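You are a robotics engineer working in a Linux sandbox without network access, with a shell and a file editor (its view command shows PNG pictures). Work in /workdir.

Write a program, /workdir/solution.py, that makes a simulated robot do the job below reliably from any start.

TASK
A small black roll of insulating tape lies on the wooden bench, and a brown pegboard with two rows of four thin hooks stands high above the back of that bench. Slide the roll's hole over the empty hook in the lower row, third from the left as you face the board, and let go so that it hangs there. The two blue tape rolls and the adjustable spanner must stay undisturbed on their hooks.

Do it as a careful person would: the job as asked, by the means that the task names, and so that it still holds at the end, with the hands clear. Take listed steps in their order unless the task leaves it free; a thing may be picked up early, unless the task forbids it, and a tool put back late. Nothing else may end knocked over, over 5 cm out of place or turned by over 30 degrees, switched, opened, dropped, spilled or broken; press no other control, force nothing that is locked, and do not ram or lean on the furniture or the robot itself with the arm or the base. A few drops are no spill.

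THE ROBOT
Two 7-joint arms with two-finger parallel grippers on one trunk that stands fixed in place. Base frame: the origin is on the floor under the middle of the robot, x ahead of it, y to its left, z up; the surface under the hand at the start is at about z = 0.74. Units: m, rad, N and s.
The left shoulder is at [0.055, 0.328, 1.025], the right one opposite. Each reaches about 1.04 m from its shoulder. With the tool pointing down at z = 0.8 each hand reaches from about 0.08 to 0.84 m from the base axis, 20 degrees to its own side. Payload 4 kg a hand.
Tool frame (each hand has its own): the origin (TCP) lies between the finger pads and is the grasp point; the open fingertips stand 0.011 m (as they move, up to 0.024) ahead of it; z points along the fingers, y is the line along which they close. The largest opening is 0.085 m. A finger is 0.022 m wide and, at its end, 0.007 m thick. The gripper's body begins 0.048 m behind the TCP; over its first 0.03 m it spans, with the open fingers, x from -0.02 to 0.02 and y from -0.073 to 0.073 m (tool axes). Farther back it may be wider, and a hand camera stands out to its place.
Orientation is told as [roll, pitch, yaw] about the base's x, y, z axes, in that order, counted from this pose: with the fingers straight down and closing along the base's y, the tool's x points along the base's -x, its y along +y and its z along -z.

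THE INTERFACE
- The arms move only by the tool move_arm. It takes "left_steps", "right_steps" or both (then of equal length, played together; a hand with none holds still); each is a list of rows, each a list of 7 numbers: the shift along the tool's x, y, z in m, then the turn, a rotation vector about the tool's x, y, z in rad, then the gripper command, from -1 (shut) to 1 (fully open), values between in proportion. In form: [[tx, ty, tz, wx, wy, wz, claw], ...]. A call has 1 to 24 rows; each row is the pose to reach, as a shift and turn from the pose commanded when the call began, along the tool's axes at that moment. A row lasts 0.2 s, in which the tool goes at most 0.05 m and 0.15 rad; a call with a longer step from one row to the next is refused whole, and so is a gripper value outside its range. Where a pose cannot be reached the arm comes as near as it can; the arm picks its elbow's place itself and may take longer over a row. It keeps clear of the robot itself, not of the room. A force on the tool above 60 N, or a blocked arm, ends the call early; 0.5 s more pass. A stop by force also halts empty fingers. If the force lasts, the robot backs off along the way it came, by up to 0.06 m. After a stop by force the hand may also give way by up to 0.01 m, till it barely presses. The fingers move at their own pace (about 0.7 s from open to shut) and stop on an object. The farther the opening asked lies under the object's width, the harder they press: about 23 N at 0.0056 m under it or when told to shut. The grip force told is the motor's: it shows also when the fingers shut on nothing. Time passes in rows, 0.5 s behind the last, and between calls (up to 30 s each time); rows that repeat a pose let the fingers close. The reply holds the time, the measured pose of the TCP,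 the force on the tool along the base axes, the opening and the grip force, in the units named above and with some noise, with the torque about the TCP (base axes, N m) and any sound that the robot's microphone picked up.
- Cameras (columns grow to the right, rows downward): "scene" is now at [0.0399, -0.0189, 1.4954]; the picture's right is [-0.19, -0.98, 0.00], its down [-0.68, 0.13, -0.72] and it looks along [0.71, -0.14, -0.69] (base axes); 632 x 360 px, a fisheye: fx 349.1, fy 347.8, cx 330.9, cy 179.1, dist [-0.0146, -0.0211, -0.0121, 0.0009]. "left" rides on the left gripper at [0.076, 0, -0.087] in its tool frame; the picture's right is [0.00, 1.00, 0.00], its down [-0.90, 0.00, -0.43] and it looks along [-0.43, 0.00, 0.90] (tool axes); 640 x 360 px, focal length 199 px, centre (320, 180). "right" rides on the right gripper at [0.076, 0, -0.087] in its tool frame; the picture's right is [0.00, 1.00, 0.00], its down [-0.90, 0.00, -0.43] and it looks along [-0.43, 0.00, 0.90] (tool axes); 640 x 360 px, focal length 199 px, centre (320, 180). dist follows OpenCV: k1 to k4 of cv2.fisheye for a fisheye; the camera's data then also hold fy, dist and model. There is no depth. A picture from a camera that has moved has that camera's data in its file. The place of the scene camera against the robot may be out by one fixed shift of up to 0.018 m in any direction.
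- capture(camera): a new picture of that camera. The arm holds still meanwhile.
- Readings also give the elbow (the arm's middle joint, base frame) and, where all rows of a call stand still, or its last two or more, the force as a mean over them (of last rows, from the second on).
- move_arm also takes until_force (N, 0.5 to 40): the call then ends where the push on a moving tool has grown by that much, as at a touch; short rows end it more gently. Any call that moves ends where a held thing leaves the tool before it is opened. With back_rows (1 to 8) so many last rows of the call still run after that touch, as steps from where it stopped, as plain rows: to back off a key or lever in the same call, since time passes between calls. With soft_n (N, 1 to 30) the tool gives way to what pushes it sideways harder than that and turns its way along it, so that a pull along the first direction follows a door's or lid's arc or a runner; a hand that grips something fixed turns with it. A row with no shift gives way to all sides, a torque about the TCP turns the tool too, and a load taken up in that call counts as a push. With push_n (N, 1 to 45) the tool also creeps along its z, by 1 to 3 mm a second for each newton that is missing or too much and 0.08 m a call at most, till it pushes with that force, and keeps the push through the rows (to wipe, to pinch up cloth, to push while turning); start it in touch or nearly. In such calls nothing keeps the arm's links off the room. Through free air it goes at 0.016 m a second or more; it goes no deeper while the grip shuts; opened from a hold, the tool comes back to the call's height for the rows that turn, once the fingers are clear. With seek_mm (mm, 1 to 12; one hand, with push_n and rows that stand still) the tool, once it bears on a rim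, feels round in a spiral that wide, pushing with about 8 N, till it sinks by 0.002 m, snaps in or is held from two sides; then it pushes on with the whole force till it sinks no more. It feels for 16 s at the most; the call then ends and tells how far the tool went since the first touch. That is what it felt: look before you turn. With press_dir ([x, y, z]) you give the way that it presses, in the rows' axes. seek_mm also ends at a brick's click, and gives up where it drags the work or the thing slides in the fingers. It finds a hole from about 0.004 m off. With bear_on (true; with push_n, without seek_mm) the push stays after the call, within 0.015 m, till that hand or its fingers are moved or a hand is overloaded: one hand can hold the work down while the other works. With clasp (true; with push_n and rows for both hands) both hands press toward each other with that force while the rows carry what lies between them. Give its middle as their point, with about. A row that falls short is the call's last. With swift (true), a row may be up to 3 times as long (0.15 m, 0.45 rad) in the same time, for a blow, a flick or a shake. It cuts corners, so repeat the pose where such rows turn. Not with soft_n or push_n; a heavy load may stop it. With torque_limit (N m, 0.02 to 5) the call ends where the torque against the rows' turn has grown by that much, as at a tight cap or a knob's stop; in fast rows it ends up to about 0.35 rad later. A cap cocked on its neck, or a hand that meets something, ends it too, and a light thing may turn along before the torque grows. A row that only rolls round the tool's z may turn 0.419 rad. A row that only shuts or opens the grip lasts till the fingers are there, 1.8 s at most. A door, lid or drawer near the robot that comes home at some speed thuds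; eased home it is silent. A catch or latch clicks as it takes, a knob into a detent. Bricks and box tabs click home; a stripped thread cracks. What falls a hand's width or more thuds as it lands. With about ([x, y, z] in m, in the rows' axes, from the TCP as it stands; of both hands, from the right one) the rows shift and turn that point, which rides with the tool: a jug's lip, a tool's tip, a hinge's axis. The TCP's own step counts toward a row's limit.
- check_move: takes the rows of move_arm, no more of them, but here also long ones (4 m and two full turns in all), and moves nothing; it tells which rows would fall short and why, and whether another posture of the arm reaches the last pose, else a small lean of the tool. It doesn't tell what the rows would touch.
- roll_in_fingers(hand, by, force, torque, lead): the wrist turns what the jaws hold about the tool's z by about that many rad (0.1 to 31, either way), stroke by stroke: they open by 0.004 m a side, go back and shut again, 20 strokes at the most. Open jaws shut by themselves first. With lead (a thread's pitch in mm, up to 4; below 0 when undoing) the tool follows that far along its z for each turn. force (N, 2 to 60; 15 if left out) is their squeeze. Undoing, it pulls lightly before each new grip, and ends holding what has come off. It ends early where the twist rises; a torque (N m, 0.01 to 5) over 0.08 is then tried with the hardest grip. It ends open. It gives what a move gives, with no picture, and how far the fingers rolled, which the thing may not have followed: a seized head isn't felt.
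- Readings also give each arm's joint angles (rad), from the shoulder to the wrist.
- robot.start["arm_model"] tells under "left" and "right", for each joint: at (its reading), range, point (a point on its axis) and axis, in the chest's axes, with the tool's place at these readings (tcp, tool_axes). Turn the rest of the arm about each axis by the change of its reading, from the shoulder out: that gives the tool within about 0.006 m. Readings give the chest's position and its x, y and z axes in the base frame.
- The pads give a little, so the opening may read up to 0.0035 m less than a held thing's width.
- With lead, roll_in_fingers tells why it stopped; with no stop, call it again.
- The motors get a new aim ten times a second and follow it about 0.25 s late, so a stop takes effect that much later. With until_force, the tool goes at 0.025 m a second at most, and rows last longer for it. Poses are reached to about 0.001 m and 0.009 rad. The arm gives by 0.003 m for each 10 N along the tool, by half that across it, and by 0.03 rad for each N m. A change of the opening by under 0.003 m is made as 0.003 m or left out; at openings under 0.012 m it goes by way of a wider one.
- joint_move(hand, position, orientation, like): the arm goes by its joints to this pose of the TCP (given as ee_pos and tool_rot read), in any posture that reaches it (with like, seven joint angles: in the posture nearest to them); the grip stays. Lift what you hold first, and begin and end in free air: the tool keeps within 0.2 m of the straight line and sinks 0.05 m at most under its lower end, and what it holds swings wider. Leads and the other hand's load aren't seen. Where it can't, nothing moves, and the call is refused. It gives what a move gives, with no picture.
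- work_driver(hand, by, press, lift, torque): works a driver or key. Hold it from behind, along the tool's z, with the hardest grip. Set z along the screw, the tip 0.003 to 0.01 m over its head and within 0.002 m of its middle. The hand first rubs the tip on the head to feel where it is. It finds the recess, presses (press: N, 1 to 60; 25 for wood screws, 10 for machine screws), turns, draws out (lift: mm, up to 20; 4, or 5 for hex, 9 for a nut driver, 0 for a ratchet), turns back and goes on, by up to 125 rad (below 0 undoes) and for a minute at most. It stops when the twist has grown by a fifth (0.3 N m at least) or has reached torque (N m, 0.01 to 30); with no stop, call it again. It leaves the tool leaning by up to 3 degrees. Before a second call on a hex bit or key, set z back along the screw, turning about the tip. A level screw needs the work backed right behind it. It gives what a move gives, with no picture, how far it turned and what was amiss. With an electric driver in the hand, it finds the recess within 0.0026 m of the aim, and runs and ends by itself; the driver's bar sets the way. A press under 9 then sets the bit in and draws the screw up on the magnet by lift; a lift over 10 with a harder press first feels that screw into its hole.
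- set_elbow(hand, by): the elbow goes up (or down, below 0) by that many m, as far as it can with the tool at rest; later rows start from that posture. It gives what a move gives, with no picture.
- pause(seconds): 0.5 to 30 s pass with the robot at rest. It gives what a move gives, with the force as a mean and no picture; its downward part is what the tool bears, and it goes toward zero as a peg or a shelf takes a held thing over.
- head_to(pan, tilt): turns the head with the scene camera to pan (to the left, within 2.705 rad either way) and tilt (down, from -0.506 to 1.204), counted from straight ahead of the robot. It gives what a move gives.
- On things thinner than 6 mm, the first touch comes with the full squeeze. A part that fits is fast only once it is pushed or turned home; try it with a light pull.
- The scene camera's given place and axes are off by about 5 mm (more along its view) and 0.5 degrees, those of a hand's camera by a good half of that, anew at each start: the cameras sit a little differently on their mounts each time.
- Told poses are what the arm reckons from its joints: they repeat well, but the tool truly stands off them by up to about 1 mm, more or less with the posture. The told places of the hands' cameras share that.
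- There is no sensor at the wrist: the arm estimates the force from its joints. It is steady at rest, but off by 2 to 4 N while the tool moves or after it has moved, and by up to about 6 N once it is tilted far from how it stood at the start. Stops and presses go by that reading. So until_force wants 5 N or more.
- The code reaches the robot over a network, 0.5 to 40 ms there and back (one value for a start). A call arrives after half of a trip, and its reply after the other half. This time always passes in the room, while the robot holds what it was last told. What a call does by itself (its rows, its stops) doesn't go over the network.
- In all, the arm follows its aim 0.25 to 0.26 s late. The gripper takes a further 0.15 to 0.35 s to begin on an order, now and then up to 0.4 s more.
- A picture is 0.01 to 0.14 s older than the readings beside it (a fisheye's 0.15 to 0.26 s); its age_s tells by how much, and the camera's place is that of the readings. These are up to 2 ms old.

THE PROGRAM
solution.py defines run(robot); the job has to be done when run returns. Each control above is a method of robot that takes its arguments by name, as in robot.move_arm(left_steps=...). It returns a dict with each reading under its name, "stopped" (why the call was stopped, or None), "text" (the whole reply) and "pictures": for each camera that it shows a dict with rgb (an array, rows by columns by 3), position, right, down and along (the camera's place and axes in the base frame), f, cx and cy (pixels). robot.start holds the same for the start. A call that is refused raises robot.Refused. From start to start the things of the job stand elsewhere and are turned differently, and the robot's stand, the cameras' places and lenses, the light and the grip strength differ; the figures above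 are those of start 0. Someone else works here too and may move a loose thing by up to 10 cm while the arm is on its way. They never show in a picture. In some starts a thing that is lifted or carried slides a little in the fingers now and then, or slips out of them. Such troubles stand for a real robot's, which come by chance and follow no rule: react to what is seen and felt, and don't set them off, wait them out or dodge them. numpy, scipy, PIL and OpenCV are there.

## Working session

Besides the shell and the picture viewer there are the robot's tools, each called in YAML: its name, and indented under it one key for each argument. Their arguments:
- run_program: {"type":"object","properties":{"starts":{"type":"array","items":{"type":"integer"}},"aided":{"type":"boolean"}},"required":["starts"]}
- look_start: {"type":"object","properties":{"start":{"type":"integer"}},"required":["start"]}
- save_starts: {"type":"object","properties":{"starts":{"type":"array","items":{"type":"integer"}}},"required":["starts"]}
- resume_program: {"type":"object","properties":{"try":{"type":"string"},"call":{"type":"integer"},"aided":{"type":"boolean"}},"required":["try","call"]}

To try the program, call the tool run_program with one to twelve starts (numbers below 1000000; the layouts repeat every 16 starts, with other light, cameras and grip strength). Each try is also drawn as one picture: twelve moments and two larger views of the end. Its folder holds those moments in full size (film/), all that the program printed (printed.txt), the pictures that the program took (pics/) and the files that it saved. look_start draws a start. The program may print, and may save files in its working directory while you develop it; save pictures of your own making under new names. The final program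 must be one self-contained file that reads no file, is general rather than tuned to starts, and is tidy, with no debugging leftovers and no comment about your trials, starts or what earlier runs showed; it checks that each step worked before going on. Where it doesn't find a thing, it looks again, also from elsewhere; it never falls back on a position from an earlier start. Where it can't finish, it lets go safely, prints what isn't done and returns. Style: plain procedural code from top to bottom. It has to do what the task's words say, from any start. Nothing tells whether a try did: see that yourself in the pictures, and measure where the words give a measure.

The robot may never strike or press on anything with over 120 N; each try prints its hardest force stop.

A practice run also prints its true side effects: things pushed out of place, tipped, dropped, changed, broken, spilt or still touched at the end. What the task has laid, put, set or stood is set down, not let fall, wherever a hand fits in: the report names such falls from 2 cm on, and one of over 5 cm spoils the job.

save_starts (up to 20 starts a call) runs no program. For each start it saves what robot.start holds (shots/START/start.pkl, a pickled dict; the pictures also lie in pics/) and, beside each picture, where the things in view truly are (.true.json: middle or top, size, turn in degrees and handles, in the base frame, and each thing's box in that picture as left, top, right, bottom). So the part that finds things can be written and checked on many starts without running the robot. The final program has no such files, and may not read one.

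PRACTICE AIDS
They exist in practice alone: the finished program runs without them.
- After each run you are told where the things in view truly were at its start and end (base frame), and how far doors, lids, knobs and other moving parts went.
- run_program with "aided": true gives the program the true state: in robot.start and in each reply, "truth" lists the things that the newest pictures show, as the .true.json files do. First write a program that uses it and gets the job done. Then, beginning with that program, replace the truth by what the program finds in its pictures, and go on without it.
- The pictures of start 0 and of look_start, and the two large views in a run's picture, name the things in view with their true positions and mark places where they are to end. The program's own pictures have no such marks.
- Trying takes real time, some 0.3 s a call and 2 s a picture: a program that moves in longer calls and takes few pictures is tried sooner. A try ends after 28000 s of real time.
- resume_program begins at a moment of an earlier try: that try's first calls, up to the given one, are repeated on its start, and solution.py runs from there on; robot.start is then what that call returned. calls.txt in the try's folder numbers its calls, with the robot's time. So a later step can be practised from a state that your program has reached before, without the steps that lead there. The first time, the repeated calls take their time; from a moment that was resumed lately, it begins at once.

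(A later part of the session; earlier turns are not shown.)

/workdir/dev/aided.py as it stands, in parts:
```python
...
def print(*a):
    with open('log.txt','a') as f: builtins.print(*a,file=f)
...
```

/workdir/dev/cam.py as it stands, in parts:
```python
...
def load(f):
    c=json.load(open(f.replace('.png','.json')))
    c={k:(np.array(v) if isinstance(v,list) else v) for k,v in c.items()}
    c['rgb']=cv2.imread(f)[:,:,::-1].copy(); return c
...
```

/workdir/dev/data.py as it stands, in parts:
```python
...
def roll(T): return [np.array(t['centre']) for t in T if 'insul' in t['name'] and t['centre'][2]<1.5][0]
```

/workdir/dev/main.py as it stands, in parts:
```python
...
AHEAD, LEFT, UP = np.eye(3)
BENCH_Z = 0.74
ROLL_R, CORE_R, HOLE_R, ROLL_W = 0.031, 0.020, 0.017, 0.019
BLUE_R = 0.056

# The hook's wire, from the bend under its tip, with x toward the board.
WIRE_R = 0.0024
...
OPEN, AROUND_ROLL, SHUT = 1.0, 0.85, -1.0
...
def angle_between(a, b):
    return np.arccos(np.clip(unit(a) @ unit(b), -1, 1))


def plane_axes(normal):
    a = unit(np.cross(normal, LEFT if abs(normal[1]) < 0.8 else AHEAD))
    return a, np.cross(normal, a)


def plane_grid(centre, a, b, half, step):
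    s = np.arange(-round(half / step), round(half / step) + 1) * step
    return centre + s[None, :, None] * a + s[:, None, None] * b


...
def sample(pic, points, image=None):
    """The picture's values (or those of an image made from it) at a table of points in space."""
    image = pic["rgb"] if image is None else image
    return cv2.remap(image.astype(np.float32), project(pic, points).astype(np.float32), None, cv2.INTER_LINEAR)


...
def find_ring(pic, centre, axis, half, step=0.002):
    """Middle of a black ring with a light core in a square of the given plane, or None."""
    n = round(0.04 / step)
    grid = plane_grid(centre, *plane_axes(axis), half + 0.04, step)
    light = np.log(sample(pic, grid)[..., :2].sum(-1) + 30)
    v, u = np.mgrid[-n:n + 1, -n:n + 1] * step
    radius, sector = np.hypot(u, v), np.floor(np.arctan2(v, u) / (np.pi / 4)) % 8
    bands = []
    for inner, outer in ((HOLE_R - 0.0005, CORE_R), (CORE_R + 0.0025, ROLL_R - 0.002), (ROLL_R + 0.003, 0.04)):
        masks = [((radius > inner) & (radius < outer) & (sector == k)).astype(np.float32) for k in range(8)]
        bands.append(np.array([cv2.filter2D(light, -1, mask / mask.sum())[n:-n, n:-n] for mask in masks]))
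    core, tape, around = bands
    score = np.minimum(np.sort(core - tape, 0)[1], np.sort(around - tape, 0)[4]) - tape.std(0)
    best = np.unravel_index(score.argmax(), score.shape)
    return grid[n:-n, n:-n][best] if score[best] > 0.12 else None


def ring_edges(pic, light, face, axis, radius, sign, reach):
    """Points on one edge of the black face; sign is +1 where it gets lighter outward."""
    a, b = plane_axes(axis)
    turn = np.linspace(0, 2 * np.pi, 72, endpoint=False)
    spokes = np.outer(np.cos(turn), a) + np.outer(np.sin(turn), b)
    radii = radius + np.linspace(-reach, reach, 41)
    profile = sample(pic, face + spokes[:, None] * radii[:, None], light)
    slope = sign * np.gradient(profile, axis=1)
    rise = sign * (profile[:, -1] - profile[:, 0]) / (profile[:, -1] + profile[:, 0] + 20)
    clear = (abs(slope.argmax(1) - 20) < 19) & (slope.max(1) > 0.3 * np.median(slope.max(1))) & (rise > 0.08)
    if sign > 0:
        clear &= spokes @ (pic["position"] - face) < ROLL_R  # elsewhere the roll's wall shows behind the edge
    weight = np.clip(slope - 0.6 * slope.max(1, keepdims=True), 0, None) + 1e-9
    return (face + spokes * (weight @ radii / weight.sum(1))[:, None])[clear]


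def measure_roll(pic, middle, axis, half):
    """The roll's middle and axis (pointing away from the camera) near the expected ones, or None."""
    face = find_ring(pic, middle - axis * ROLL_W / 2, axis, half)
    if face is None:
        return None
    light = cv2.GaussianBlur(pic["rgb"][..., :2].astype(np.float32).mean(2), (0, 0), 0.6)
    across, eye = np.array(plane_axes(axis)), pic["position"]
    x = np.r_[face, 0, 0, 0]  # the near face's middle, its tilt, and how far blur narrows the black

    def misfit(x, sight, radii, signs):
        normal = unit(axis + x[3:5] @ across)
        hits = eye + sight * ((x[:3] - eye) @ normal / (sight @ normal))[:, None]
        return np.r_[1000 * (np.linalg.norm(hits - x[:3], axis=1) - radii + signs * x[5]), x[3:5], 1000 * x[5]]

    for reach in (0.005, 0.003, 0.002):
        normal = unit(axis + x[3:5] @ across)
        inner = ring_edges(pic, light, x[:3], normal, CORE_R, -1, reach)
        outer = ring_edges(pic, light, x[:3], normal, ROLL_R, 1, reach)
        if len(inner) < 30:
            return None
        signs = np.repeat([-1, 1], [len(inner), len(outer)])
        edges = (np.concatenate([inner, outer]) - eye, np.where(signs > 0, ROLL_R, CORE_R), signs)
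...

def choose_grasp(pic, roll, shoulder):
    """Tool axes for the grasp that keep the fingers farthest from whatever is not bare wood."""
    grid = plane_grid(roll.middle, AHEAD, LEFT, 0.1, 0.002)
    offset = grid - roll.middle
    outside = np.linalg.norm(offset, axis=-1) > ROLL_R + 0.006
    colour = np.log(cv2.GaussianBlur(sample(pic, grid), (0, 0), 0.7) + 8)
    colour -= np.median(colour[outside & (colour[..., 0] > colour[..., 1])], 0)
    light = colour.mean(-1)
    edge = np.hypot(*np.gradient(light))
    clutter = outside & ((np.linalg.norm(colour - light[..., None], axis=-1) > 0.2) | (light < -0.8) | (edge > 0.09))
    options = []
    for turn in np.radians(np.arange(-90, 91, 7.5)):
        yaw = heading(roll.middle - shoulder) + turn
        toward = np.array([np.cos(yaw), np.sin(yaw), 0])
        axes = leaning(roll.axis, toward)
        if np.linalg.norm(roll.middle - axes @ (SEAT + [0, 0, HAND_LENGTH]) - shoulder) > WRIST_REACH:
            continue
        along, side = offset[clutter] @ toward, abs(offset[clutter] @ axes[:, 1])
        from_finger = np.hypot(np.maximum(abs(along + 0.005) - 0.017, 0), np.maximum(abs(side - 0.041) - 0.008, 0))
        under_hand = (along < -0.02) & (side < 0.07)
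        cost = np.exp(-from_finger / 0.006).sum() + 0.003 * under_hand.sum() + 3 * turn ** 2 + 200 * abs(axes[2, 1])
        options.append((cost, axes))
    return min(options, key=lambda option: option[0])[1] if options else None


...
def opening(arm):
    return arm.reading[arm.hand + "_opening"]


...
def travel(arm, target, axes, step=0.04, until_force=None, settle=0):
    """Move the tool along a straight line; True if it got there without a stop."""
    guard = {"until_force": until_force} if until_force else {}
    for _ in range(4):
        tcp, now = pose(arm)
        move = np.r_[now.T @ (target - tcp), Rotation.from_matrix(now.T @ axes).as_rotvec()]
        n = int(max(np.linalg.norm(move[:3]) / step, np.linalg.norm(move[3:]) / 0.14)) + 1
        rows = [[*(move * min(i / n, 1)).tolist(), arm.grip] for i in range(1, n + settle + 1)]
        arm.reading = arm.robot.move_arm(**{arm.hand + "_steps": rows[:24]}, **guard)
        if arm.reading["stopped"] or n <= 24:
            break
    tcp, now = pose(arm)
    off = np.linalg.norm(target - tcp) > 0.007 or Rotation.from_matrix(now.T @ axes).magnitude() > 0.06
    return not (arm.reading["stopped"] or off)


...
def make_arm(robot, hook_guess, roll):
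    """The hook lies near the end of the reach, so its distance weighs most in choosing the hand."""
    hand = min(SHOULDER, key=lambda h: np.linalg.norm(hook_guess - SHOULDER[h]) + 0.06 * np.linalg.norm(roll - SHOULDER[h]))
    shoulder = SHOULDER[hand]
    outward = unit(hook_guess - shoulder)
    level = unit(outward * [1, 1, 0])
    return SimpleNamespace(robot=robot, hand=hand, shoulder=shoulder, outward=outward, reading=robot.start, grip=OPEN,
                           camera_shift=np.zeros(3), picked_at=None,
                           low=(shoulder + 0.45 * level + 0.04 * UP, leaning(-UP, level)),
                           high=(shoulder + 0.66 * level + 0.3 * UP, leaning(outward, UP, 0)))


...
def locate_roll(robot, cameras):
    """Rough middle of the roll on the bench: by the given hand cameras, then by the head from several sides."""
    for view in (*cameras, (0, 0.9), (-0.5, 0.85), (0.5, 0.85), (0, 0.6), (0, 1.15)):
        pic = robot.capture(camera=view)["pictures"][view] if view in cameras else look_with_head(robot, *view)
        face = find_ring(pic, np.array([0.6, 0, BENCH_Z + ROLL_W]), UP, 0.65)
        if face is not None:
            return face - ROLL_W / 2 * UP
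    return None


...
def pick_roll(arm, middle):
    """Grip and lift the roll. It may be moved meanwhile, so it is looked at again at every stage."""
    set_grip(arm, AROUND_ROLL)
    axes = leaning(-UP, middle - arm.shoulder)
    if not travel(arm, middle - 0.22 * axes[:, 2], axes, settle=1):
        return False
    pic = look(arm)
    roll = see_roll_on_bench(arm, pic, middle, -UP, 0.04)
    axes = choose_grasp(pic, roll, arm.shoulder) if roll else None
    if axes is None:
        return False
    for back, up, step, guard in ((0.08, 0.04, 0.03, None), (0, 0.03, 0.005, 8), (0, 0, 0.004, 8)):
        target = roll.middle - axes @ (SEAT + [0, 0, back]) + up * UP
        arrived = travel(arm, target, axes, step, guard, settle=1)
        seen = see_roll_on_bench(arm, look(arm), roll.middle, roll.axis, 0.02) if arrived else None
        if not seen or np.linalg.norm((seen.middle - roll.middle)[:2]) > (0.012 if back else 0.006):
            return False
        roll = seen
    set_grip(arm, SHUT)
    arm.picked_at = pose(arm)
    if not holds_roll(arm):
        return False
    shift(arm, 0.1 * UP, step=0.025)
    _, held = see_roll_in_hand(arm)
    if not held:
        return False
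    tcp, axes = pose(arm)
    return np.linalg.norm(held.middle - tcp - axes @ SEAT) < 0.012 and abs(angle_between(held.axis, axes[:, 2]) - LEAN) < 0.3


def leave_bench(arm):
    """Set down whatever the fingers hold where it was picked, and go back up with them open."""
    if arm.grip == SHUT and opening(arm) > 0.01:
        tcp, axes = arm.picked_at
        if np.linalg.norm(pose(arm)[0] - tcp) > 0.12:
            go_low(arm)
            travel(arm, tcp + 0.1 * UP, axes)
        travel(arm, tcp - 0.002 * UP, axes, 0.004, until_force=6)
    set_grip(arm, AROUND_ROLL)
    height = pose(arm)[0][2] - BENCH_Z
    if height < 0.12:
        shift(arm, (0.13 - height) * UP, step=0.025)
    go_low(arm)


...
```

```bash
cd /workdir; cat dev/data.py dev/cam.py | head -80; cat runs/011_start212/pics/034_right.json; sed -n 20,40p runs/011_start216/calls.txt | cut -c1-150; python3 - <<'E'
from PIL import Image
ims=[Image.open(f).convert('RGB') for f in ['runs/011_start212/pics/032_right.png','runs/011_start212/pics/034_right.png','runs/011_start216/pics/032_left.png','runs/011_start218/pics/034_right.png']]
W=Image.new('RGB',(1280,720))
for i,im in enumerate(ims): W.paste(im,((i%2)*640,(i//2)*360))
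W.save('/tmp/m.png')
E
```

```text
import pickle,glob,json,numpy as np
def logs():
    for f in sorted(glob.glob('/workdir/runs/00[78]*/log.pkl')):
        yield f.split('/')[-2],pickle.load(open(f,'rb'))
def shots():
    for f in sorted(glob.glob('/workdir/shots/*/start.pkl'),key=lambda f:int(f.split('/')[-2])):
        d=pickle.load(open(f,'rb')); T=[]
        for c in ['scene','left','right']: T+=json.load(open(f.replace('start.pkl',f'pics/000_{c}.true.json')))['things']
        yield int(f.split('/')[-2]),d,T
def hook(T): return [np.array(t['top']) for t in T if 'hook' in t['name']][0]
def roll(T): return [np.array(t['centre']) for t in T if 'insul' in t['name'] and t['centre'][2]<1.5][0]
import cv2,numpy as np,json
def load(f):
    c=json.load(open(f.replace('.png','.json')))
    c={k:(np.array(v) if isinstance(v,list) else v) for k,v in c.items()}
    c['rgb']=cv2.imread(f)[:,:,::-1].copy(); return c
def proj(c,P):
    P=np.atleast_2d(P); d=P-c['position']
    x,y,z=d@c['right'],d@c['down'],d@c['along']
    if c.get('model')=='fisheye':
        r=np.hypot(x,y); t=np.arctan2(r,z); k=c['dist']
        s=t*(1+k[0]*t**2+k[1]*t**4+k[2]*t**6+k[3]*t**8)/np.maximum(r,1e-9)
        return np.stack([c['cx']+c['f']*x*s,c['cy']+c['fy']*y*s],-1)
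    return np.stack([c['cx']+c['f']*x/z,c['cy']+c['f']*y/z],-1)
def ray(c,u,v):
    d=c['along']+c['right']*(u-c['cx'])/c['f']+c['down']*(v-c['cy'])/c['f']
    return d/np.linalg.norm(d)
{"position": [0.619, -0.1581, 0.8765], "right": [0.0389, -0.9993, -0.0006], "down": [-0.9992, -0.0389, 0.0061], "along": [-0.0061, 0.0004, -1.0], "f": 198.9, "cx": 320.0, "cy": 180.0, "age_s": 0.038}20 28.6 s capture
21 30.5 s move_arm
22 32.8 s move_arm
23 32.8 s capture
24 34.2 s move_arm
25 34.2 s capture
26 38.6 s move_arm
27 38.6 s capture
28 39.4 s move_arm
29 40.5 s move_arm
30 43.0 s move_arm
31 43.0 s capture
32 44.6 s move_arm
33 46.7 s move_arm
34 46.8 s capture
35 48.1 s move_arm
36 48.1 s capture
37 52.5 s move_arm
38 52.5 s capture
39 54.9 s move_arm
40 55.0 s captureTraceback (most recent call last):
  File "<stdin>", line 2, in <module>
    fp = builtins.open(filename, "rb")
FileNotFoundError: [Errno 2] No such file or directory: 'runs/011_start218/pics/034_right.png'
```

View /tmp/m.png

```text
The path /tmp/m.png does not exist. Please provide a valid path.
```

```bash
cd /workdir; ls runs/011_start216/pics/*.png runs/011_start218/pics/*.png runs/011_start212/pics/*.png| xargs -n1 basename | tr '\n' ' '; grep capture runs/011_start218/calls.txt | head -16 | tr '\n' ';'; echo; grep capture runs/011_start212/calls.txt | head -16| tr '\n' ';'
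```

```text
000_left.png 000_right.png 000_scene.png 002_scene.png 003_right.png 008_right.png 011_right.png 013_right.png 015_right.png 017_right.png 020_right.png 024_right.png 027_right.png 029_right.png 032_right.png 034_right.png 039_right.png 042_right.png 044_right.png 047_right.png 049_right.png 054_right.png 057_right.png 059_right.png 062_right.png 064_right.png 069_right.png 072_right.png 074_right.png 077_right.png 079_right.png 084_right.png 087_right.png 089_right.png 092_right.png 094_right.png 099_right.png 102_right.png 104_right.png 107_right.png 109_right.png 114_right.png 117_right.png 119_right.png 122_right.png 124_right.png 128_right.png 132_right.png 134_right.png 137_right.png 139_right.png 000_left.png 000_right.png 000_scene.png 002_scene.png 003_right.png 009_left.png 011_left.png 013_left.png 015_left.png 018_left.png 020_left.png 024_left.png 027_left.png 030_left.png 032_left.png 037_left.png 041_left.png 043_left.png 046_left.png 048_left.png 052_left.png 056_left.png 058_left.png 061_left.png 063_left.png 065_left.png 068_left.png 070_left.png 076_left.png 000_left.png 000_right.png 000_scene.png 002_scene.png 003_right.png 009_right.png 011_right.png 013_right.png 015_right.png 018_right.png 020_right.png 024_right.png 027_right.png 030_right.png 032_right.png 035_right.png 039_right.png 043_right.png 045_right.png 048_right.png 050_right.png 054_right.png 058_right.png 060_right.png 062_right.png 065_right.png 067_right.png 069_right.png 072_right.png 078_right.png 2 1.2 s capture;3 1.3 s capture;7 15.2 s capture;9 16.7 s capture;11 18.2 s capture;13 19.9 s capture;15 21.4 s capture;17 22.9 s capture;20 27.8 s capture;23 31.3 s capture;25 32.9 s capture;27 37.3 s capture;29 39.6 s capture;33 43.8 s capture;36 46.9 s capture;38 48.4 s capture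;
2 1.3 s capture;3 1.4 s capture;7 15.1 s capture;9 16.6 s capture;11 18.2 s capture;13 19.7 s capture;15 21.3 s capture;17 22.8 s capture;20 27.9 s capture;23 31.1 s capture;25 32.5 s capture;27 37.1 s capture;29 39.5 s capture;33 43.7 s capture;36 46.5 s capture;38 48.0 s capture;
```

```bash
cd /workdir; python3 - <<'E'
from PIL import Image
ims=[Image.open(f).convert('RGB') for f in ['runs/011_start212/pics/032_right.png','runs/011_start212/pics/034_right.png','runs/011_start216/pics/032_left.png','runs/011_start218/pics/035_right.png']]
W=Image.new('RGB',(1280,720))
for i,im in enumerate(ims): W.paste(im,((i%2)*640,(i//2)*360))
W.save('/tmp/m.png')
E
```

```text
(no output)
```

View /tmp/m.png

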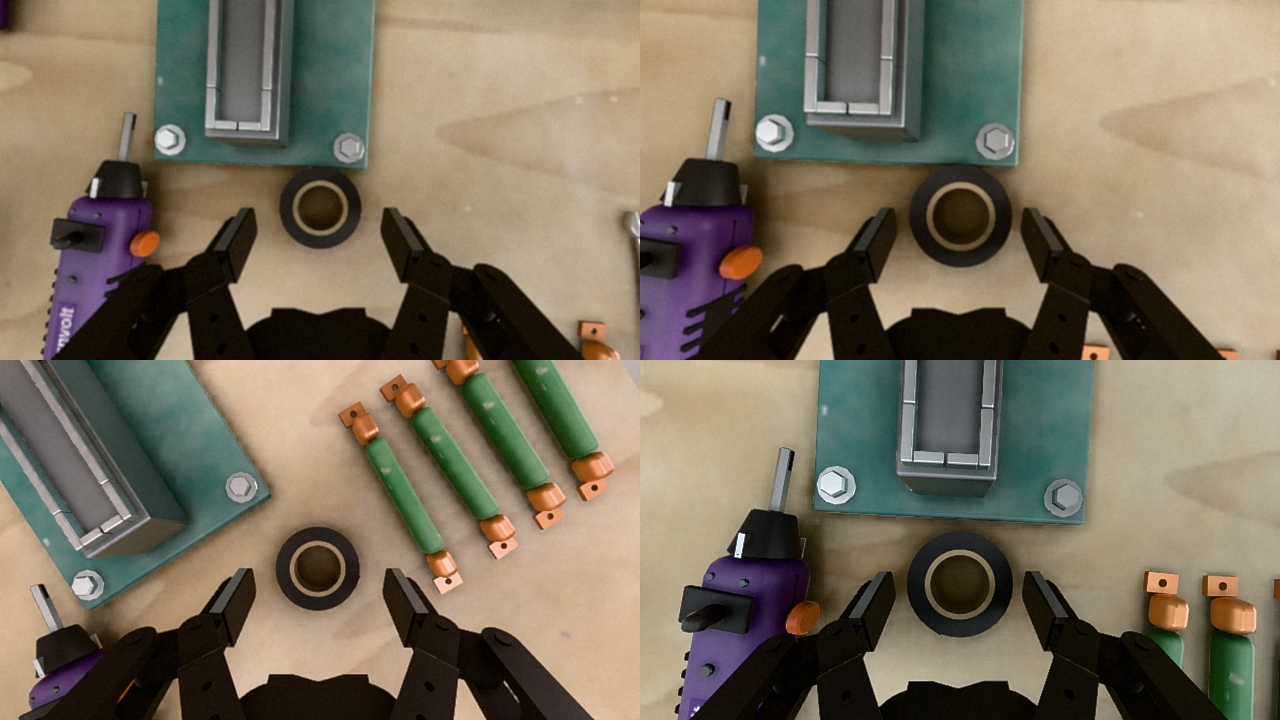

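```bash
cd /workdir; cat > dev/t_fail.py <<'E'
import sys; sys.path.insert(0,'dev')
import numpy as np, cv2
import main as M
from cam import load
np.set_printoptions(precision=4,suppress=True,linewidth=200)
for f,mid in [('runs/011_start212/pics/032_right.png',[0.5951,-0.1586,0.7495]),('runs/011_start212/pics/034_right.png',[0.5948,-0.1589,0.7495]),('runs/011_start216/pics/032_left.png',[0.559,-0.095,0.7495]),('runs/011_start218/pics/035_right.png',[0.588,-0.069,0.7495])]:
    pic=load(f); mid=np.array(mid); axis=-M.UP
    step=0.002;half=0.02;centre=mid-axis*M.ROLL_W/2
    n=20
    grid=M.plane_grid(centre,*M.plane_axes(axis),half+0.04,step)
    light=np.log(M.sample(pic,grid)[...,:2].sum(-1)+30)
    v,u=np.mgrid[-n:n+1,-n:n+1]*step
    radius,sector=np.hypot(u,v),np.floor(np.arctan2(v,u)/(np.pi/4))%8
    bands=[]
    for inner,outer in ((M.HOLE_R-0.0005,M.CORE_R),(M.CORE_R+0.0025,M.ROLL_R-0.002),(M.ROLL_R+0.003,0.04)):
        masks=[((radius>inner)&(radius<outer)&(sector==k)).astype(np.float32) for k in range(8)]
        bands.append(np.array([cv2.filter2D(light,-1,m/m.sum())[n:-n,n:-n] for m in masks]))
    core,tape,around=bands
    score=np.minimum(np.sort(core-tape,0)[1],np.sort(around-tape,0)[4])-tape.std(0)
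    b=np.unravel_index(score.argmax(),score.shape)
    print(f,score.max(),b,(core-tape)[:,b[0],b[1]],(around-tape)[:,b[0],b[1]],tape[:,b[0],b[1]].std())
    print(M.measure_roll(pic,mid,axis,0.02))
E
python3 dev/t_fail.py; sed -n 14,32p runs/011_start216/log.txt | cut -c1-220;  sed -n 14,32p runs/011_start218/log.txt | cut -c1-220; grep shift runs/011_start21[268]/log.txt
```

```text
runs/011_start212/pics/032_right.png 0.6993475 (np.int64(11), np.int64(11)) [1.0712 0.8702 0.8233 0.8872 0.7945 0.6436 0.8332 0.9814] [0.7818 1.1755 1.0047 1.0767 1.1256 0.9891 0.8122 0.5543] 0.09516524
namespace(middle=array([ 0.5968, -0.1591,  0.7495]), axis=array([ 0.0131, -0.0036, -0.9999]))
runs/011_start212/pics/034_right.png 0.7435173 (np.int64(10), np.int64(11)) [1.0718 1.0149 1.0369 0.7926 0.9429 1.0635 1.0092 0.9812] [0.5941 0.9137 1.217  1.3412 1.4201 0.9836 0.6981 0.4767] 0.19942582
None
runs/011_start216/pics/032_left.png 0.6758136 (np.int64(10), np.int64(10)) [0.7519 0.6851 0.9623 1.1673 1.1439 1.0864 1.0775 0.8781] [1.0645 0.9238 1.1648 1.3803 1.3649 1.2887 1.065  1.0049] 0.076114215
namespace(middle=array([ 0.5601, -0.0961,  0.7516]), axis=array([-0.0046, -0.0098, -0.9999]))
runs/011_start218/pics/035_right.png 0.5437811 (np.int64(9), np.int64(10)) [0.7714 0.7631 0.7913 0.5347 1.0624 1.3496 1.2522 1.0795] [0.5213 1.016  1.4748 1.1489 1.3443 1.1507 0.9543 0.554 ] 0.21933095
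namespace(middle=array([ 0.5888, -0.0684,  0.7527]), axis=array([-0.0018, -0.0011, -1.    ]))
travel True t=25.7 p=[0.6797 0.1138 1.3254] err=[ 0.3 -0.3  0.4] q=[ 0.36  0.34  0.04  1.98 -0.01 -1.14 -0.  ] F=[0.2, 1.9, -4.5] o=0.0851 None  
travel True t=28.6 p=[0.4816 0.1822 1.0647] err=[ 0.9  0.  -0.3] q=[ 0.27  0.04 -0.06  1.86 -0.    0.8   0.  ] F=[0.2, -0.3, 0.0] o=0.0851 None  
locate_roll [ 0.56   -0.096   0.7495]  cpu=0.81
set_grip None t=30.5 p=[0.4818 0.1819 1.0644] q=[ 0.27  0.04 -0.06  1.86 -0.    0.8   0.  ] F=[0.2, -0.3, 0.0] o=0.0792 None  
travel True t=32.8 p=[ 0.4891 -0.0365  0.9484] err=[ 0.3 -0.3 -0.5] q=[ 0.54  0.45 -0.24  1.73  0.23  0.55 -0.21] F=[-1.8, 0.7, -0.2] o=0.0792 None  
see_roll_on_bench {'middle': '[ 0.5567 -0.0941  0.7495]', 'axis': '[-0. -0. -1.]'}  
choose_grasp z[ 0.356 -0.228 -0.906] x[ 0.764 -0.488  0.423]  
travel True t=34.2 p=[ 0.5224 -0.0725  0.8776] err=[-0.2 -0.2  0.2] q=[ 0.7   0.63 -0.07  1.66  0.3   0.43 -0.43] F=[-1.7, 0.1, -0.2] o=0.0792 None  
see_roll_on_bench {'middle': '[ 0.5576 -0.095   0.7495]', 'axis': '[-0. -0. -1.]'}  
travel True t=38.6 p=[ 0.5522 -0.0912  0.795 ] err=[0.2 0.2 0.1] q=[ 0.71  0.83 -0.04  1.59  0.31  0.31 -0.44] F=[-1.2, -0.8, 1.3] o=0.0792 None  
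see_roll_on_bench None  
pick_roll False  
set_grip None t=39.4 p=[ 0.5521 -0.0912  0.7953] q=[ 0.71  0.83 -0.04  1.59  0.31  0.31 -0.44] F=[-1.1, -0.9, 1.4] o=0.0792 None  
travel True t=40.5 p=[ 0.5516 -0.0909  0.8703] err=[-0.5  0.3  0.3] q=[ 0.68  0.71 -0.1   1.54  0.28  0.48 -0.39] F=[-0.3, 0.8, -1.7] o=0.0792 None  
travel True t=43.0 p=[0.4808 0.1817 1.0654] err=[ 0.1 -0.5  0.4] q=[ 0.24  0.04 -0.1   1.85  0.02  0.81 -0.01] F=[-0.3, -1.6, -2.6] o=0.0792 None  
leave_bench None  
locate_roll [ 0.56   -0.098   0.7495]  cpu=0.91
set_grip None t=44.6 p=[0.4809 0.1804 1.0651] q=[ 0.24  0.04 -0.11  1.85  0.03  0.81 -0.04] F=[-0.9, -1.7, -2.5] o=0.0792 None  
travel True t=46.7 p=[ 0.4877 -0.0376  0.9485] err=[-1.2  0.5 -0.4] q=[ 0.55  0.44 -0.22  1.74  0.2   0.55 -0.18] F=[-0.6, 1.5, -0.2] o=0.0792 None  
travel True t=24.9 p=[ 0.6783 -0.1107  1.3248] err=[ 0.1  0.1 -0.2] q=[ 0.2   0.36 -0.18  1.98 -0.02 -1.17  0.08] F=[3.0, -0.6, 1.8] o=0.085 None  
travel True t=27.8 p=[ 0.4794 -0.1793  1.0652] err=[-0.5  0.6  0.2] q=[ 0.2   0.04 -0.16  1.85  0.03  0.81 -0.04] F=[0.5, -0.9, 0.2] o=0.085 None  
locate_roll [ 0.588  -0.068   0.7495]  cpu=0.87
set_grip None t=29.8 p=[ 0.4798 -0.1792  1.0651] q=[ 0.2   0.04 -0.16  1.85  0.03  0.81 -0.04] F=[0.4, -1.1, -0.1] o=0.0792 None  
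travel True t=31.3 p=[ 0.5045 -0.1082  0.9486] err=[ 0.1  0.6 -0.3] q=[ 0.32  0.3  -0.18  1.95  0.13  0.46 -0.13] F=[0.7, 0.1, 0.9] o=0.0792 None  
see_roll_on_bench {'middle': '[ 0.5882 -0.0687  0.7495]', 'axis': '[-0. -0. -1.]'}  
choose_grasp z[ 0.422  0.025 -0.906] x[0.905 0.054 0.423]  
travel True t=32.9 p=[ 0.5478 -0.0721  0.8775] err=[ 0.  -1.   0.1] q=[ 0.76  0.55  0.22  1.84  0.28  0.39 -0.77] F=[-0.4, -1.6, -0.3] o=0.0792 None  
see_roll_on_bench {'middle': '[ 0.5883 -0.0681  0.7495]', 'axis': '[-0. -0. -1.]'}  
travel True t=37.3 p=[ 0.5816 -0.0684  0.7945] err=[-0.1  0.1 -0.4] q=[ 0.72  0.75  0.22  1.79  0.27  0.24 -0.78] F=[0.0, -1.5, 0.8] o=0.0792 None  
see_roll_on_bench {'middle': '[ 0.5884 -0.0683  0.7495]', 'axis': '[-0. -0. -1.]'}  
travel True t=39.6 p=[ 0.5819 -0.0683  0.7649] err=[ 0.1  0.4 -0. ] q=[ 0.73  0.82  0.24  1.79  0.26  0.18 -0.79] F=[0.7, -1.5, 1.6] o=0.0792 None  
see_roll_on_bench None  
pick_roll False  
set_grip None t=40.4 p=[ 0.582  -0.0683  0.7652] q=[ 0.73  0.82  0.24  1.79  0.26  0.18 -0.79] F=[0.5, -1.6, 1.6] o=0.0792 None  
travel True t=41.9 p=[ 0.5811 -0.0698  0.8705] err=[-0.9 -1.5  0.5] q=[ 0.69  0.61  0.18  1.74  0.25  0.42 -0.72] F=[0.5, -1.3, -0.5] o=0.0792 None  
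travel True t=43.8 p=[ 0.4794 -0.1789  1.0653] err=[-0.5  1.   0.3] q=[ 0.32  0.04 -0.03  1.85  0.01  0.81 -0.02] F=[0.5, -0.9, -1.2] o=0.0792 None  
leave_bench None  
locate_roll [ 0.588  -0.068   0.7495]  cpu=0.85
runs/011_start212/log.txt:find_camera_shift [-0.0019 -0.0004 -0.0007]  
runs/011_start216/log.txt:find_camera_shift [-0.0042  0.0002  0.0031]  
runs/011_start218/log.txt:find_camera_shift [-0.0006 -0.      0.0014]  
```

```bash
cd /workdir; cat > dev/t_fail2.py <<'E'
import sys; sys.path.insert(0,'dev')
import numpy as np, cv2
import main as M
from cam import load
np.set_printoptions(precision=4,suppress=True,linewidth=200)
ls=M.least_squares
def L(f,x,args,**k):
    r=ls(f,x,args=args,**k); s=args[2]
    print('   n',(s<0).sum(),(s>0).sum(),'x',r.x,'nfev',r.nfev,r.status,'inl',(abs(r.fun[:-3])<0.6)[s<0].sum(),(abs(r.fun[:-3])<0.6)[s>0].sum(), 'med',np.median(r.fun[:-3][s<0]),np.median(r.fun[:-3][s>0]))
    return r
M.least_squares=L
for f,mid in [('runs/011_start212/pics/032_right.png',[0.5951,-0.1586,0.7495]),('runs/011_start212/pics/034_right.png',[0.5948,-0.1589,0.7495]),('runs/011_start216/pics/032_left.png',[0.5576,-0.095,0.7495]),('runs/011_start218/pics/035_right.png',[0.5884,-0.0683,0.7495])]:
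  for d in [0,0.001,0.002]:
    pic=load(f); m=np.array(mid)+[d,0,0]
    print(f,d)
    print(M.measure_roll(pic,m,-M.UP,0.02))
E
python3 dev/t_fail2.py
```

```text
runs/011_start212/pics/032_right.png 0
   n 33 69 x [ 0.5969 -0.159   0.759  -0.0114  0.0226  0.0005] nfev 14 2 inl 33 57 med 0.032340642651862886 -0.01416082114967011
   n 72 67 x [ 0.5967 -0.1591  0.7591  0.0131  0.0029  0.0005] nfev 8 2 inl 72 58 med 0.010796864449049759 -0.017876411060689504
   n 72 63 x [ 0.5966 -0.1591  0.759   0.0131  0.0036  0.0005] nfev 5 2 inl 72 58 med 0.004007432653156239 -0.0078015936560578945
namespace(middle=array([ 0.5968, -0.1591,  0.7495]), axis=array([ 0.0131, -0.0036, -0.9999]))
runs/011_start212/pics/032_right.png 0.001
None
runs/011_start212/pics/032_right.png 0.002
   n 33 69 x [ 0.5969 -0.159   0.759  -0.0114  0.0226  0.0005] nfev 14 2 inl 33 57 med 0.032340642651862886 -0.01416082114967011
   n 72 67 x [ 0.5967 -0.1591  0.7591  0.0131  0.0029  0.0005] nfev 8 2 inl 72 58 med 0.010796864449049759 -0.017876411060689504
   n 72 63 x [ 0.5966 -0.1591  0.759   0.0131  0.0036  0.0005] nfev 5 2 inl 72 58 med 0.004007432653156239 -0.0078015936560578945
namespace(middle=array([ 0.5968, -0.1591,  0.7495]), axis=array([ 0.0131, -0.0036, -0.9999]))
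runs/011_start212/pics/034_right.png 0
None
runs/011_start212/pics/034_right.png 0.001
None
runs/011_start212/pics/034_right.png 0.002
None
runs/011_start216/pics/032_left.png 0
   n 34 72 x [ 0.5601 -0.096   0.7612  0.0049  0.011   0.0004] nfev 11 2 inl 34 72 med 0.001821328667627668 -0.011418963934756578
   n 72 72 x [ 0.5601 -0.096   0.7611 -0.0024  0.0093  0.0004] nfev 4 2 inl 72 72 med 0.0003019241511299396 -0.006997834222465211
   n 72 72 x [ 0.5601 -0.096   0.7611 -0.0045  0.0095  0.0004] nfev 4 2 inl 72 72 med -0.0020553959994235125 0.0013735503742800474
namespace(middle=array([ 0.5601, -0.0961,  0.7516]), axis=array([-0.0045, -0.0095, -0.9999]))
runs/011_start216/pics/032_left.png 0.001
   n 40 72 x [ 0.5601 -0.096   0.7611  0.0013  0.0096  0.0004] nfev 12 2 inl 40 72 med -0.0029827906100961146 -0.014751053871278282
   n 72 72 x [ 0.5601 -0.096   0.7611 -0.003   0.0082  0.0004] nfev 4 2 inl 72 72 med 4.833498210569031e-05 -0.00621552571608428
   n 72 72 x [ 0.5601 -0.096   0.7611 -0.0041  0.0093  0.0004] nfev 4 2 inl 72 72 med -0.0074548661211375385 -0.0008814782068342596
namespace(middle=array([ 0.5601, -0.0961,  0.7516]), axis=array([-0.0041, -0.0093, -0.9999]))
runs/011_start216/pics/032_left.png 0.002
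   n 34 72 x [ 0.5601 -0.096   0.7612  0.0049  0.011   0.0004] nfev 11 2 inl 34 72 med 0.001821328667627668 -0.011418963934756578
   n 72 72 x [ 0.5601 -0.096   0.7611 -0.0024  0.0093  0.0004] nfev 4 2 inl 72 72 med 0.0003019241511299396 -0.006997834222465211
   n 72 72 x [ 0.5601 -0.096   0.7611 -0.0045  0.0095  0.0004] nfev 4 2 inl 72 72 med -0.0020553959994235125 0.0013735503742800474
namespace(middle=array([ 0.5601, -0.0961,  0.7516]), axis=array([-0.0045, -0.0095, -0.9999]))
runs/011_start218/pics/035_right.png 0
None
runs/011_start218/pics/035_right.png 0.001
   n 30 62 x [ 0.5888 -0.0684  0.7622 -0.0058 -0.0027  0.0003] nfev 11 2 inl 30 61 med 0.006189088185018997 -0.012475864775541235
   n 72 65 x [ 0.5888 -0.0683  0.7622 -0.0013  0.001   0.0003] nfev 4 2 inl 72 64 med 0.0025319132419175877 -0.0007550371176227389
   n 72 65 x [ 0.5888 -0.0683  0.7622 -0.0017  0.001   0.0003] nfev 3 2 inl 72 65 med -0.00153725160634868 0.0015543723726203881
namespace(middle=array([ 0.5888, -0.0684,  0.7527]), axis=array([-0.0017, -0.001 , -1.    ]))
runs/011_start218/pics/035_right.png 0.002
None
```

```bash
cd /workdir; python3 - <<'E'
s=open('dev/main.py').read()
old="""    rise = sign * (profile[:, -1] - profile[:, 0]) / (profile[:, -1] + profile[:, 0] + 20)
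"""
new="""    black, lightest = profile[:, 0 if sign > 0 else -1], profile.max(1)
    rise = (lightest - black) / (lightest + black + 20)
"""
assert old in s
open('dev/main.py','w').write(s.replace(old,new))
E
cat > dev/t_reg.py <<'E'
import sys,glob; sys.path.insert(0,'dev')
import numpy as np, cv2
import main as M
from cam import load
from multiprocessing import Pool
np.set_printoptions(precision=4,suppress=True,linewidth=200)
ls=M.least_squares
def one(f):
    pic=load(f); rng=np.random.default_rng(0); rec=[]
    def L(fn,x,args,**k):
        r=ls(fn,x,args=args,**k); s=args[2]; rec.append(((s<0).sum(),(s>0).sum(),(abs(r.fun[:-3])<0.6).sum())); return r
    M.least_squares=L
    y=pic['right']; z=0.9*pic['along']-0.43*pic['down']; z/=np.linalg.norm(z); x=np.cross(y,z); ax=np.column_stack([x,y,z])
    tcp=pic['position']-ax@M.CAMERA_IN_TOOL
    cands=[('hand',tcp+ax@M.SEAT,ax@[-np.sin(M.LEAN),0,np.cos(M.LEAN)],0.024)]
    if tcp[2]<1.0:
        c=tcp+z*(0.765-tcp[2])/z[2]; c[2]=0.759
        face=M.find_ring(pic,c,M.UP,0.06)
        if face is not None: cands.append(('bench',face-M.ROLL_W/2*M.UP,-M.UP,0.02))
    if tcp[2]>1.3: 
        for yy in (-0.064,-0.014,0.036): cands.append(('hook',np.array([0.969,yy,1.409]),M.AHEAD,0.02))
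    for kind,mid,axis,half in cands:
        if M.find_ring(pic,mid-axis*M.ROLL_W/2,axis,half) is None: continue
        out=[];mins=[]
        for k in range(6):
            rec.clear(); r=M.measure_roll(pic,mid+rng.normal(0,0.002,3),axis,half)
            out.append(None if r is None else r.middle); mins.append((rec[0][0] if rec else 0,rec[-1][2] if len(rec)==3 else 0))
        ok=[o for o in out if o is not None]
        return f,kind,len(ok),np.min(mins,0),(np.ptp(ok,axis=0).max()*1000 if ok else -1),tcp
    return f,'none',0,(0,0),0,tcp
fs=sorted(f for g in sys.argv[1:] for f in glob.glob(f'runs/{g}/pics/*.png') if 'scene' not in f and '000_' not in f)
with Pool(8) as p: R=p.map(one,fs)
import collections
print(collections.Counter((r[1],r[2]) for r in R))
for r in R:
    if r[1]!='none' and (r[2]<6 or r[3][0]<50 or r[3][1]<90 or r[4]>1): print(r)
E
nproc; time python3 dev/t_reg.py '01[01]*'
```

```text
2
Counter({('none', 0): 136, ('hand', 6): 129, ('bench', 6): 81, ('hook', 6): 14, ('hand', 5): 8})
('runs/010_start0/pics/077_right.png', 'hand', 5, array([0, 0]), np.float64(0.027841223374069912), array([ 0.6777, -0.107 ,  1.3257]))
('runs/010_start0/pics/080_right.png', 'hand', 5, array([0, 0]), np.float64(0.02932593926396887), array([ 0.8779, -0.0191,  1.4321]))
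('runs/010_start0/pics/082_right.png', 'hand', 5, array([0, 0]), np.float64(0.010650166470838052), array([ 0.9014, -0.0208,  1.4323]))
('runs/010_start0/pics/084_right.png', 'hand', 5, array([0, 0]), np.float64(0.017272469608697882), array([ 0.9166, -0.0189,  1.4276]))
('runs/010_start0/pics/087_right.png', 'hand', 5, array([0, 0]), np.float64(0.019613779703275824), array([ 0.9313, -0.0195,  1.4278]))
('runs/010_start0/pics/089_right.png', 'hand', 5, array([0, 0]), np.float64(0.03368200972475588), array([ 0.9485, -0.0193,  1.4151]))
('runs/010_start0/pics/091_right.png', 'hand', 5, array([0, 0]), np.float64(0.025368625231059205), array([ 0.9488, -0.0188,  1.4046]))
('runs/010_start8/pics/048_left.png', 'hand', 5, array([0, 0]), np.float64(0.012554528723396352), array([ 0.5517, -0.0193,  0.7654]))
real	0m44.785s
user	1m27.161s
sys	0m0.348s
```

```bash
cd /workdir; for r in 005_start0 006_start0; do echo == $r; wc -l runs/$r/calls.txt; cut -c1-200 runs/$r/printed.txt | tail -12; done; for f in runs/011*/log.txt; do echo $f $(grep -o "seat=\[[^]]*\]" $f | tr -s ' ' | sed 's/seat=//' | tr '\n' ' '); done
```

```text
== 005_start0
8 runs/005_start0/calls.txt
  File "solution.py", line 39, in run
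    r=jm(robot,h,[0.72,-0.15,1.33],R,[0.3,0.4,0,1.7,0,-1.0,0])
  File "solution.py", line 21, in jm
    r=robot.joint_move(hand=h,position=list(map(float,p)),orientation=list(map(float,Rot.from_matrix(R@R0).as_euler('xyz'))),like=like)
    return self._answer()
           ~~~~~~~~~~~~^^
Refused: it found no way there; nothing moved
== 006_start0
30 runs/006_start0/calls.txt
go [ 0.6071 -0.1493  1.1092] [ 0.6069 -0.1497  1.1089] [-0.003  0.005  0.001] [0.194, 0.134, -0.145, 1.89, 0.145, 0.237, -0.148] [0.1149, -0.3251, 1.4421] [0.4, 1.0, 0.3] None
go [ 0.6354 -0.1495  1.1644] [ 0.6355 -0.1493  1.1642] [-0.001  0.002 -0.003] [0.291, 0.11, -0.003, 1.976, 0.152, -0.103, -0.152] [0.1058, -0.322, 1.4431] [-1.2, -1.9, 1.7] None
go [ 0.6636 -0.1497  1.2196] [ 0.6642 -0.1501  1.2193] [ 0.003  0.001 -0.001] [0.272, 0.154, 0.019, 2.016, 0.154, -0.461, -0.141] [0.124, -0.3182, 1.4411] [-0.4, -1.3, 0.4] None
go [ 0.6918 -0.1498  1.2748] [ 0.6903 -0.1495  1.2755] [ 0.001 -0.     0.001] [0.258, 0.25, 0.031, 1.997, 0.136, -0.806, -0.119] [0.1621, -0.3089, 1.4329] [-2.6, -1.8, 3.2] None
go [ 0.72 -0.15  1.33] [ 0.72   -0.1498  1.3316] [-0.    -0.001 -0.001] [0.243, 0.387, 0.035, 1.883, 0.119, -1.103, -0.112] [0.2159, -0.2969, 1.414] [-2.2, -1.9, 0.3] None
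go [ 0.844 -0.114  1.376] [ 0.8446 -0.114   1.3738] [ 0.    -0.001 -0.003] [0.251, 0.599, 0.031, 1.356, 0.127, -0.789, -0.147] [0.291, -0.276, 1.3719] [-1.1, -0.8, 0.7] None
go [ 0.894 -0.114  1.386] [ 0.8936 -0.114   1.3876] [ 0.001 -0.005  0.006] [0.216, 0.707, 0.016, 1.115, 0.197, -0.665, -0.218] [0.328, -0.277, 1.3451] [0.0, -2.7, 1.7] None
go [ 0.924 -0.134  1.386] [ 0.9244 -0.1336  1.3856] [ 0.001  0.005 -0.003] [0.171, 0.773, 0.002, 0.984, 0.264, -0.6, -0.284] [0.3501, -0.2851, 1.3261] [-2.3, -1.4, 0.7] None
go [ 0.894 -0.064  1.366] [ 0.8942 -0.0646  1.3668] [-0.002 -0.004 -0.002] [0.318, 0.752, 0.049, 1.093, 0.054, -0.674, -0.089] [0.3349, -0.245, 1.3319] [-1.9, -1.3, 3.0] None
go [0.894 0.036 1.366] [0.8936 0.035  1.366 ] [-0.001  0.004  0.002] [0.487, 0.846, 0.105, 0.901, -0.194, -0.567, 0.122] [0.3421, -0.1872, 1.3028] [-1.7, -2.9, 1.4] None
go [ 0.894 -0.014  1.326] [ 0.8942 -0.0125  1.3243] [-0.002 -0.002  0.001] [0.407, 0.829, 0.072, 1.08, -0.061, -0.733, 0.007] [0.347, -0.2118, 1.309] [-1.4, -3.0, 1.4] None
go [ 0.884 -0.014  1.426] [ 0.884  -0.0144  1.4272] [ 0.001 -0.001  0.003] [0.41, 0.74, 0.077, 0.92, -0.079, -0.483, 0.03] [0.322, -0.2221, 1.3349] [-1.0, -3.1, 1.8] None
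runs/011_start208/log.txt [ 0.7 0.4 15.5] [-0.3 -0.1 17.2] [ 0.2 0.5 17.4] [ 0.3 -0.1 17.4] [ 0.3 0.1 17.6] [ 0.2 0.6 17.5] [ 0.2 0.2 17.3] [ 0.1 0.3 17.4]
runs/011_start209/log.txt [ 0. -1.5 16.7] [ 0.8 -0.9 17. ] [ 1.1 -0. 16.6] [ 0.8 -0.3 17.2] [ 1.2 0.1 17.1] [ 1.3 0.1 17.1] [ 0.7 0.2 17. ] [ 1.4 0. 16.8]
runs/011_start210/log.txt [-1. -0.4 18.1] [ 0.8 0.8 17.9] [ 0.5 -0.2 17.2] [ 0.4 -0.1 17.4] [ 0.5 -0.4 17.4] [ 0.5 -0. 17.1] [ 0.2 -0.2 17.1] [ 0.6 -0.1 17.5]
runs/011_start211/log.txt [ 0.3 0.1 15.6] [ 0.2 -0.5 16.5] [-1.2 -0.1 16.1] [-1.3 -0.2 16.6] [-1.3 -0.2 16.2] [-1.1 0.1 16.2] [-1.4 -0.2 15.9] [-1.1 -0.3 16.2]
runs/011_start212/log.txt
runs/011_start213/log.txt [ 0.7 -0. 16.4] [ 1. -0.3 16.9] [ 0.9 0.1 17.3] [ 0.4 0.2 17.3] [ 0.6 0.2 17.1] [ 0.4 0.5 17.5] [ 0.7 0.3 17.4] [ 0.7 0.1 17.2]
runs/011_start214/log.txt [ 0.7 -0. 16.2] [ 0.7 -0.1 17.4] [ 0.2 0. 17.5] [-0.2 0.2 17.5] [-0. -0. 17.8] [-0.1 0.1 17.4] [-0.1 0.1 17.4] [ 0. 0.1 17.7]
runs/011_start215/log.txt [ 0.8 -0.9 16.1] [-5. 0.2 12.8] [-9.3 0.2 10.9] [-9.4 0.5 11. ] [-9.6 0.7 10.7] [-9.3 0.2 10.6] [-10.8 0.1 9.2] [-10.8 0.2 9.1]
runs/011_start216/log.txt [-1.1 1.1 19.3] [-1.1 0.7 17.7] [-4. -0.2 13.9] [-3.8 -0.4 13.5] [-3.8 -0.2 13.7] [-3.6 -0.1 14.2] [-3.7 -0.2 13.8] [-3.8 -0.2 13.7]
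runs/011_start217/log.txt [ 1.1 0.2 15.7] [-1.1 -0.1 16.5] [-2. -0.2 16.4] [-2. 0.1 16.4] [-1.9 -0.3 16.4] [-1.8 0.1 16.2] [-2. -0.2 16.3] [-2.1 -0.2 16.5]
runs/011_start218/log.txt [ 0.1 -0.3 16.1] [-4.3 0. 16.2] [-4.8 0. 15.9] [-5.1 0.2 16. ] [-5.2 -0. 16.1] [-5.4 0. 15.9] [-5.2 0.3 15.9] [-4.8 -0.1 16.2]
runs/011_start219/log.txt [ 0.7 -0.3 15.8] [ 1.3 -0.6 17.8] [ 0.6 -0.7 17.8] [ 0.6 -0.3 18.1] [ 1. -0.1 17.9] [ 0.6 -0.4 17.7] [ 0.8 -0.7 17.7] [ 0.8 -0.3 18.2]
```

```bash
cd /workdir; python3 - <<'E'
s=open('dev/main.py').read()
def rep(old,new):
    global s
    assert s.count(old)==1,old
    s=s.replace(old,new)
rep('''    """Middle of a black ring with a light core in a square of the given plane, or None."""''',
    '''    """Score and middle of the best black ring with a light core in a square of the given plane."""''')
rep('''    return grid[n:-n, n:-n][best] if score[best] > 0.12 else None''','''    return score[best], grid[n:-n, n:-n][best]''')
rep('''    face = find_ring(pic, middle - axis * ROLL_W / 2, axis, half)
    if face is None:
        return None
    light = cv2.GaussianBlur(pic["rgb"][..., :2].astype(np.float32).mean(2), (0, 0), 0.6)
    across, eye = np.array(plane_axes(axis)), pic["position"]
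''','''    across, eye = np.array(plane_axes(axis)), pic["position"]
    rings = [find_ring(pic, eye + farther * (middle - axis * ROLL_W / 2 - eye), axis, half)
             for farther in (0.86, 0.93, 1, 1.07, 1.14)]
    score, face = max(rings, key=lambda ring: ring[0])
    if score < RING_SCORE:
        return None
    light = cv2.GaussianBlur(pic["rgb"][..., :2].astype(np.float32).mean(2), (0, 0), 0.6)
''')
rep('''        face = find_ring(pic, np.array([0.6, 0, BENCH_Z + ROLL_W]), UP, 0.65)
        if face is not None:
''','''        score, face = find_ring(pic, np.array([0.6, 0, BENCH_Z + ROLL_W]), UP, 0.65)
        if score > RING_SCORE:
''')
rep('''BLUE_R = 0.056
''','''BLUE_R = 0.056
RING_SCORE = 0.12  # least contrast, in log brightness, that counts as the black roll
''')
rep('''def choose_grasp(pic, roll, shoulder):
    """Tool axes for the grasp that keep the fingers farthest from whatever is not bare wood."""
''','''def choose_grasp(pic, roll, shoulder, earlier):
    """Tool axes that keep the fingers far from all that is not bare wood, and differ from earlier grasps here."""
''')
rep('''        options.append((cost, axes))
''','''        cost += sum(10 * (np.linalg.norm(place - roll.middle) < 0.01 and angle_between(y, axes[:, 1]) < 0.2)
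                    for place, y in earlier)
        options.append((cost, axes))
''')
rep('''    axes = choose_grasp(pic, roll, arm.shoulder) if roll else None
    if axes is None:
        return False
''','''    axes = choose_grasp(pic, roll, arm.shoulder, arm.grasps) if roll else None
    if axes is None:
        return False
    arm.grasps.append((roll.middle, axes[:, 1]))
''')
rep('''camera_shift=np.zeros(3), picked_at=None,''','''camera_shift=np.zeros(3), grasps=[], picked_at=None,''')
rep('''    if arm.grip == SHUT and opening(arm) > 0.01:
''','''    arm.reading = arm.robot.pause(seconds=0.5)
    if arm.grip == SHUT and opening(arm) > 0.01:
''')
open('dev/main.py','w').write(s)
t=open('dev/t_reg.py').read()
t=t.replace("face=M.find_ring(pic,c,M.UP,0.06)\n        if face is not None:","sc,face=M.find_ring(pic,c,M.UP,0.06)\n        if sc>0.12:").replace("if M.find_ring(pic,mid-axis*M.ROLL_W/2,axis,half) is None: continue","if M.find_ring(pic,mid-axis*M.ROLL_W/2,axis,half)[0]<0.12: continue").replace("range(6)","range(4)").replace("r[2]<6","r[2]<4").replace("0,0.002,3","0,0.004,3").replace("Pool(8)","Pool(2)")
open('dev/t_reg.py','w').write(t)
E
time python3 dev/t_reg.py '01[01]*'; cat dev/main.py dev/wrap.py > solution.py
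```

```text
Counter({('hand', 4): 137, ('none', 0): 136, ('bench', 4): 81, ('hook', 4): 14})
real	1m12.457s
user	2m14.253s
sys	0m0.211s
```

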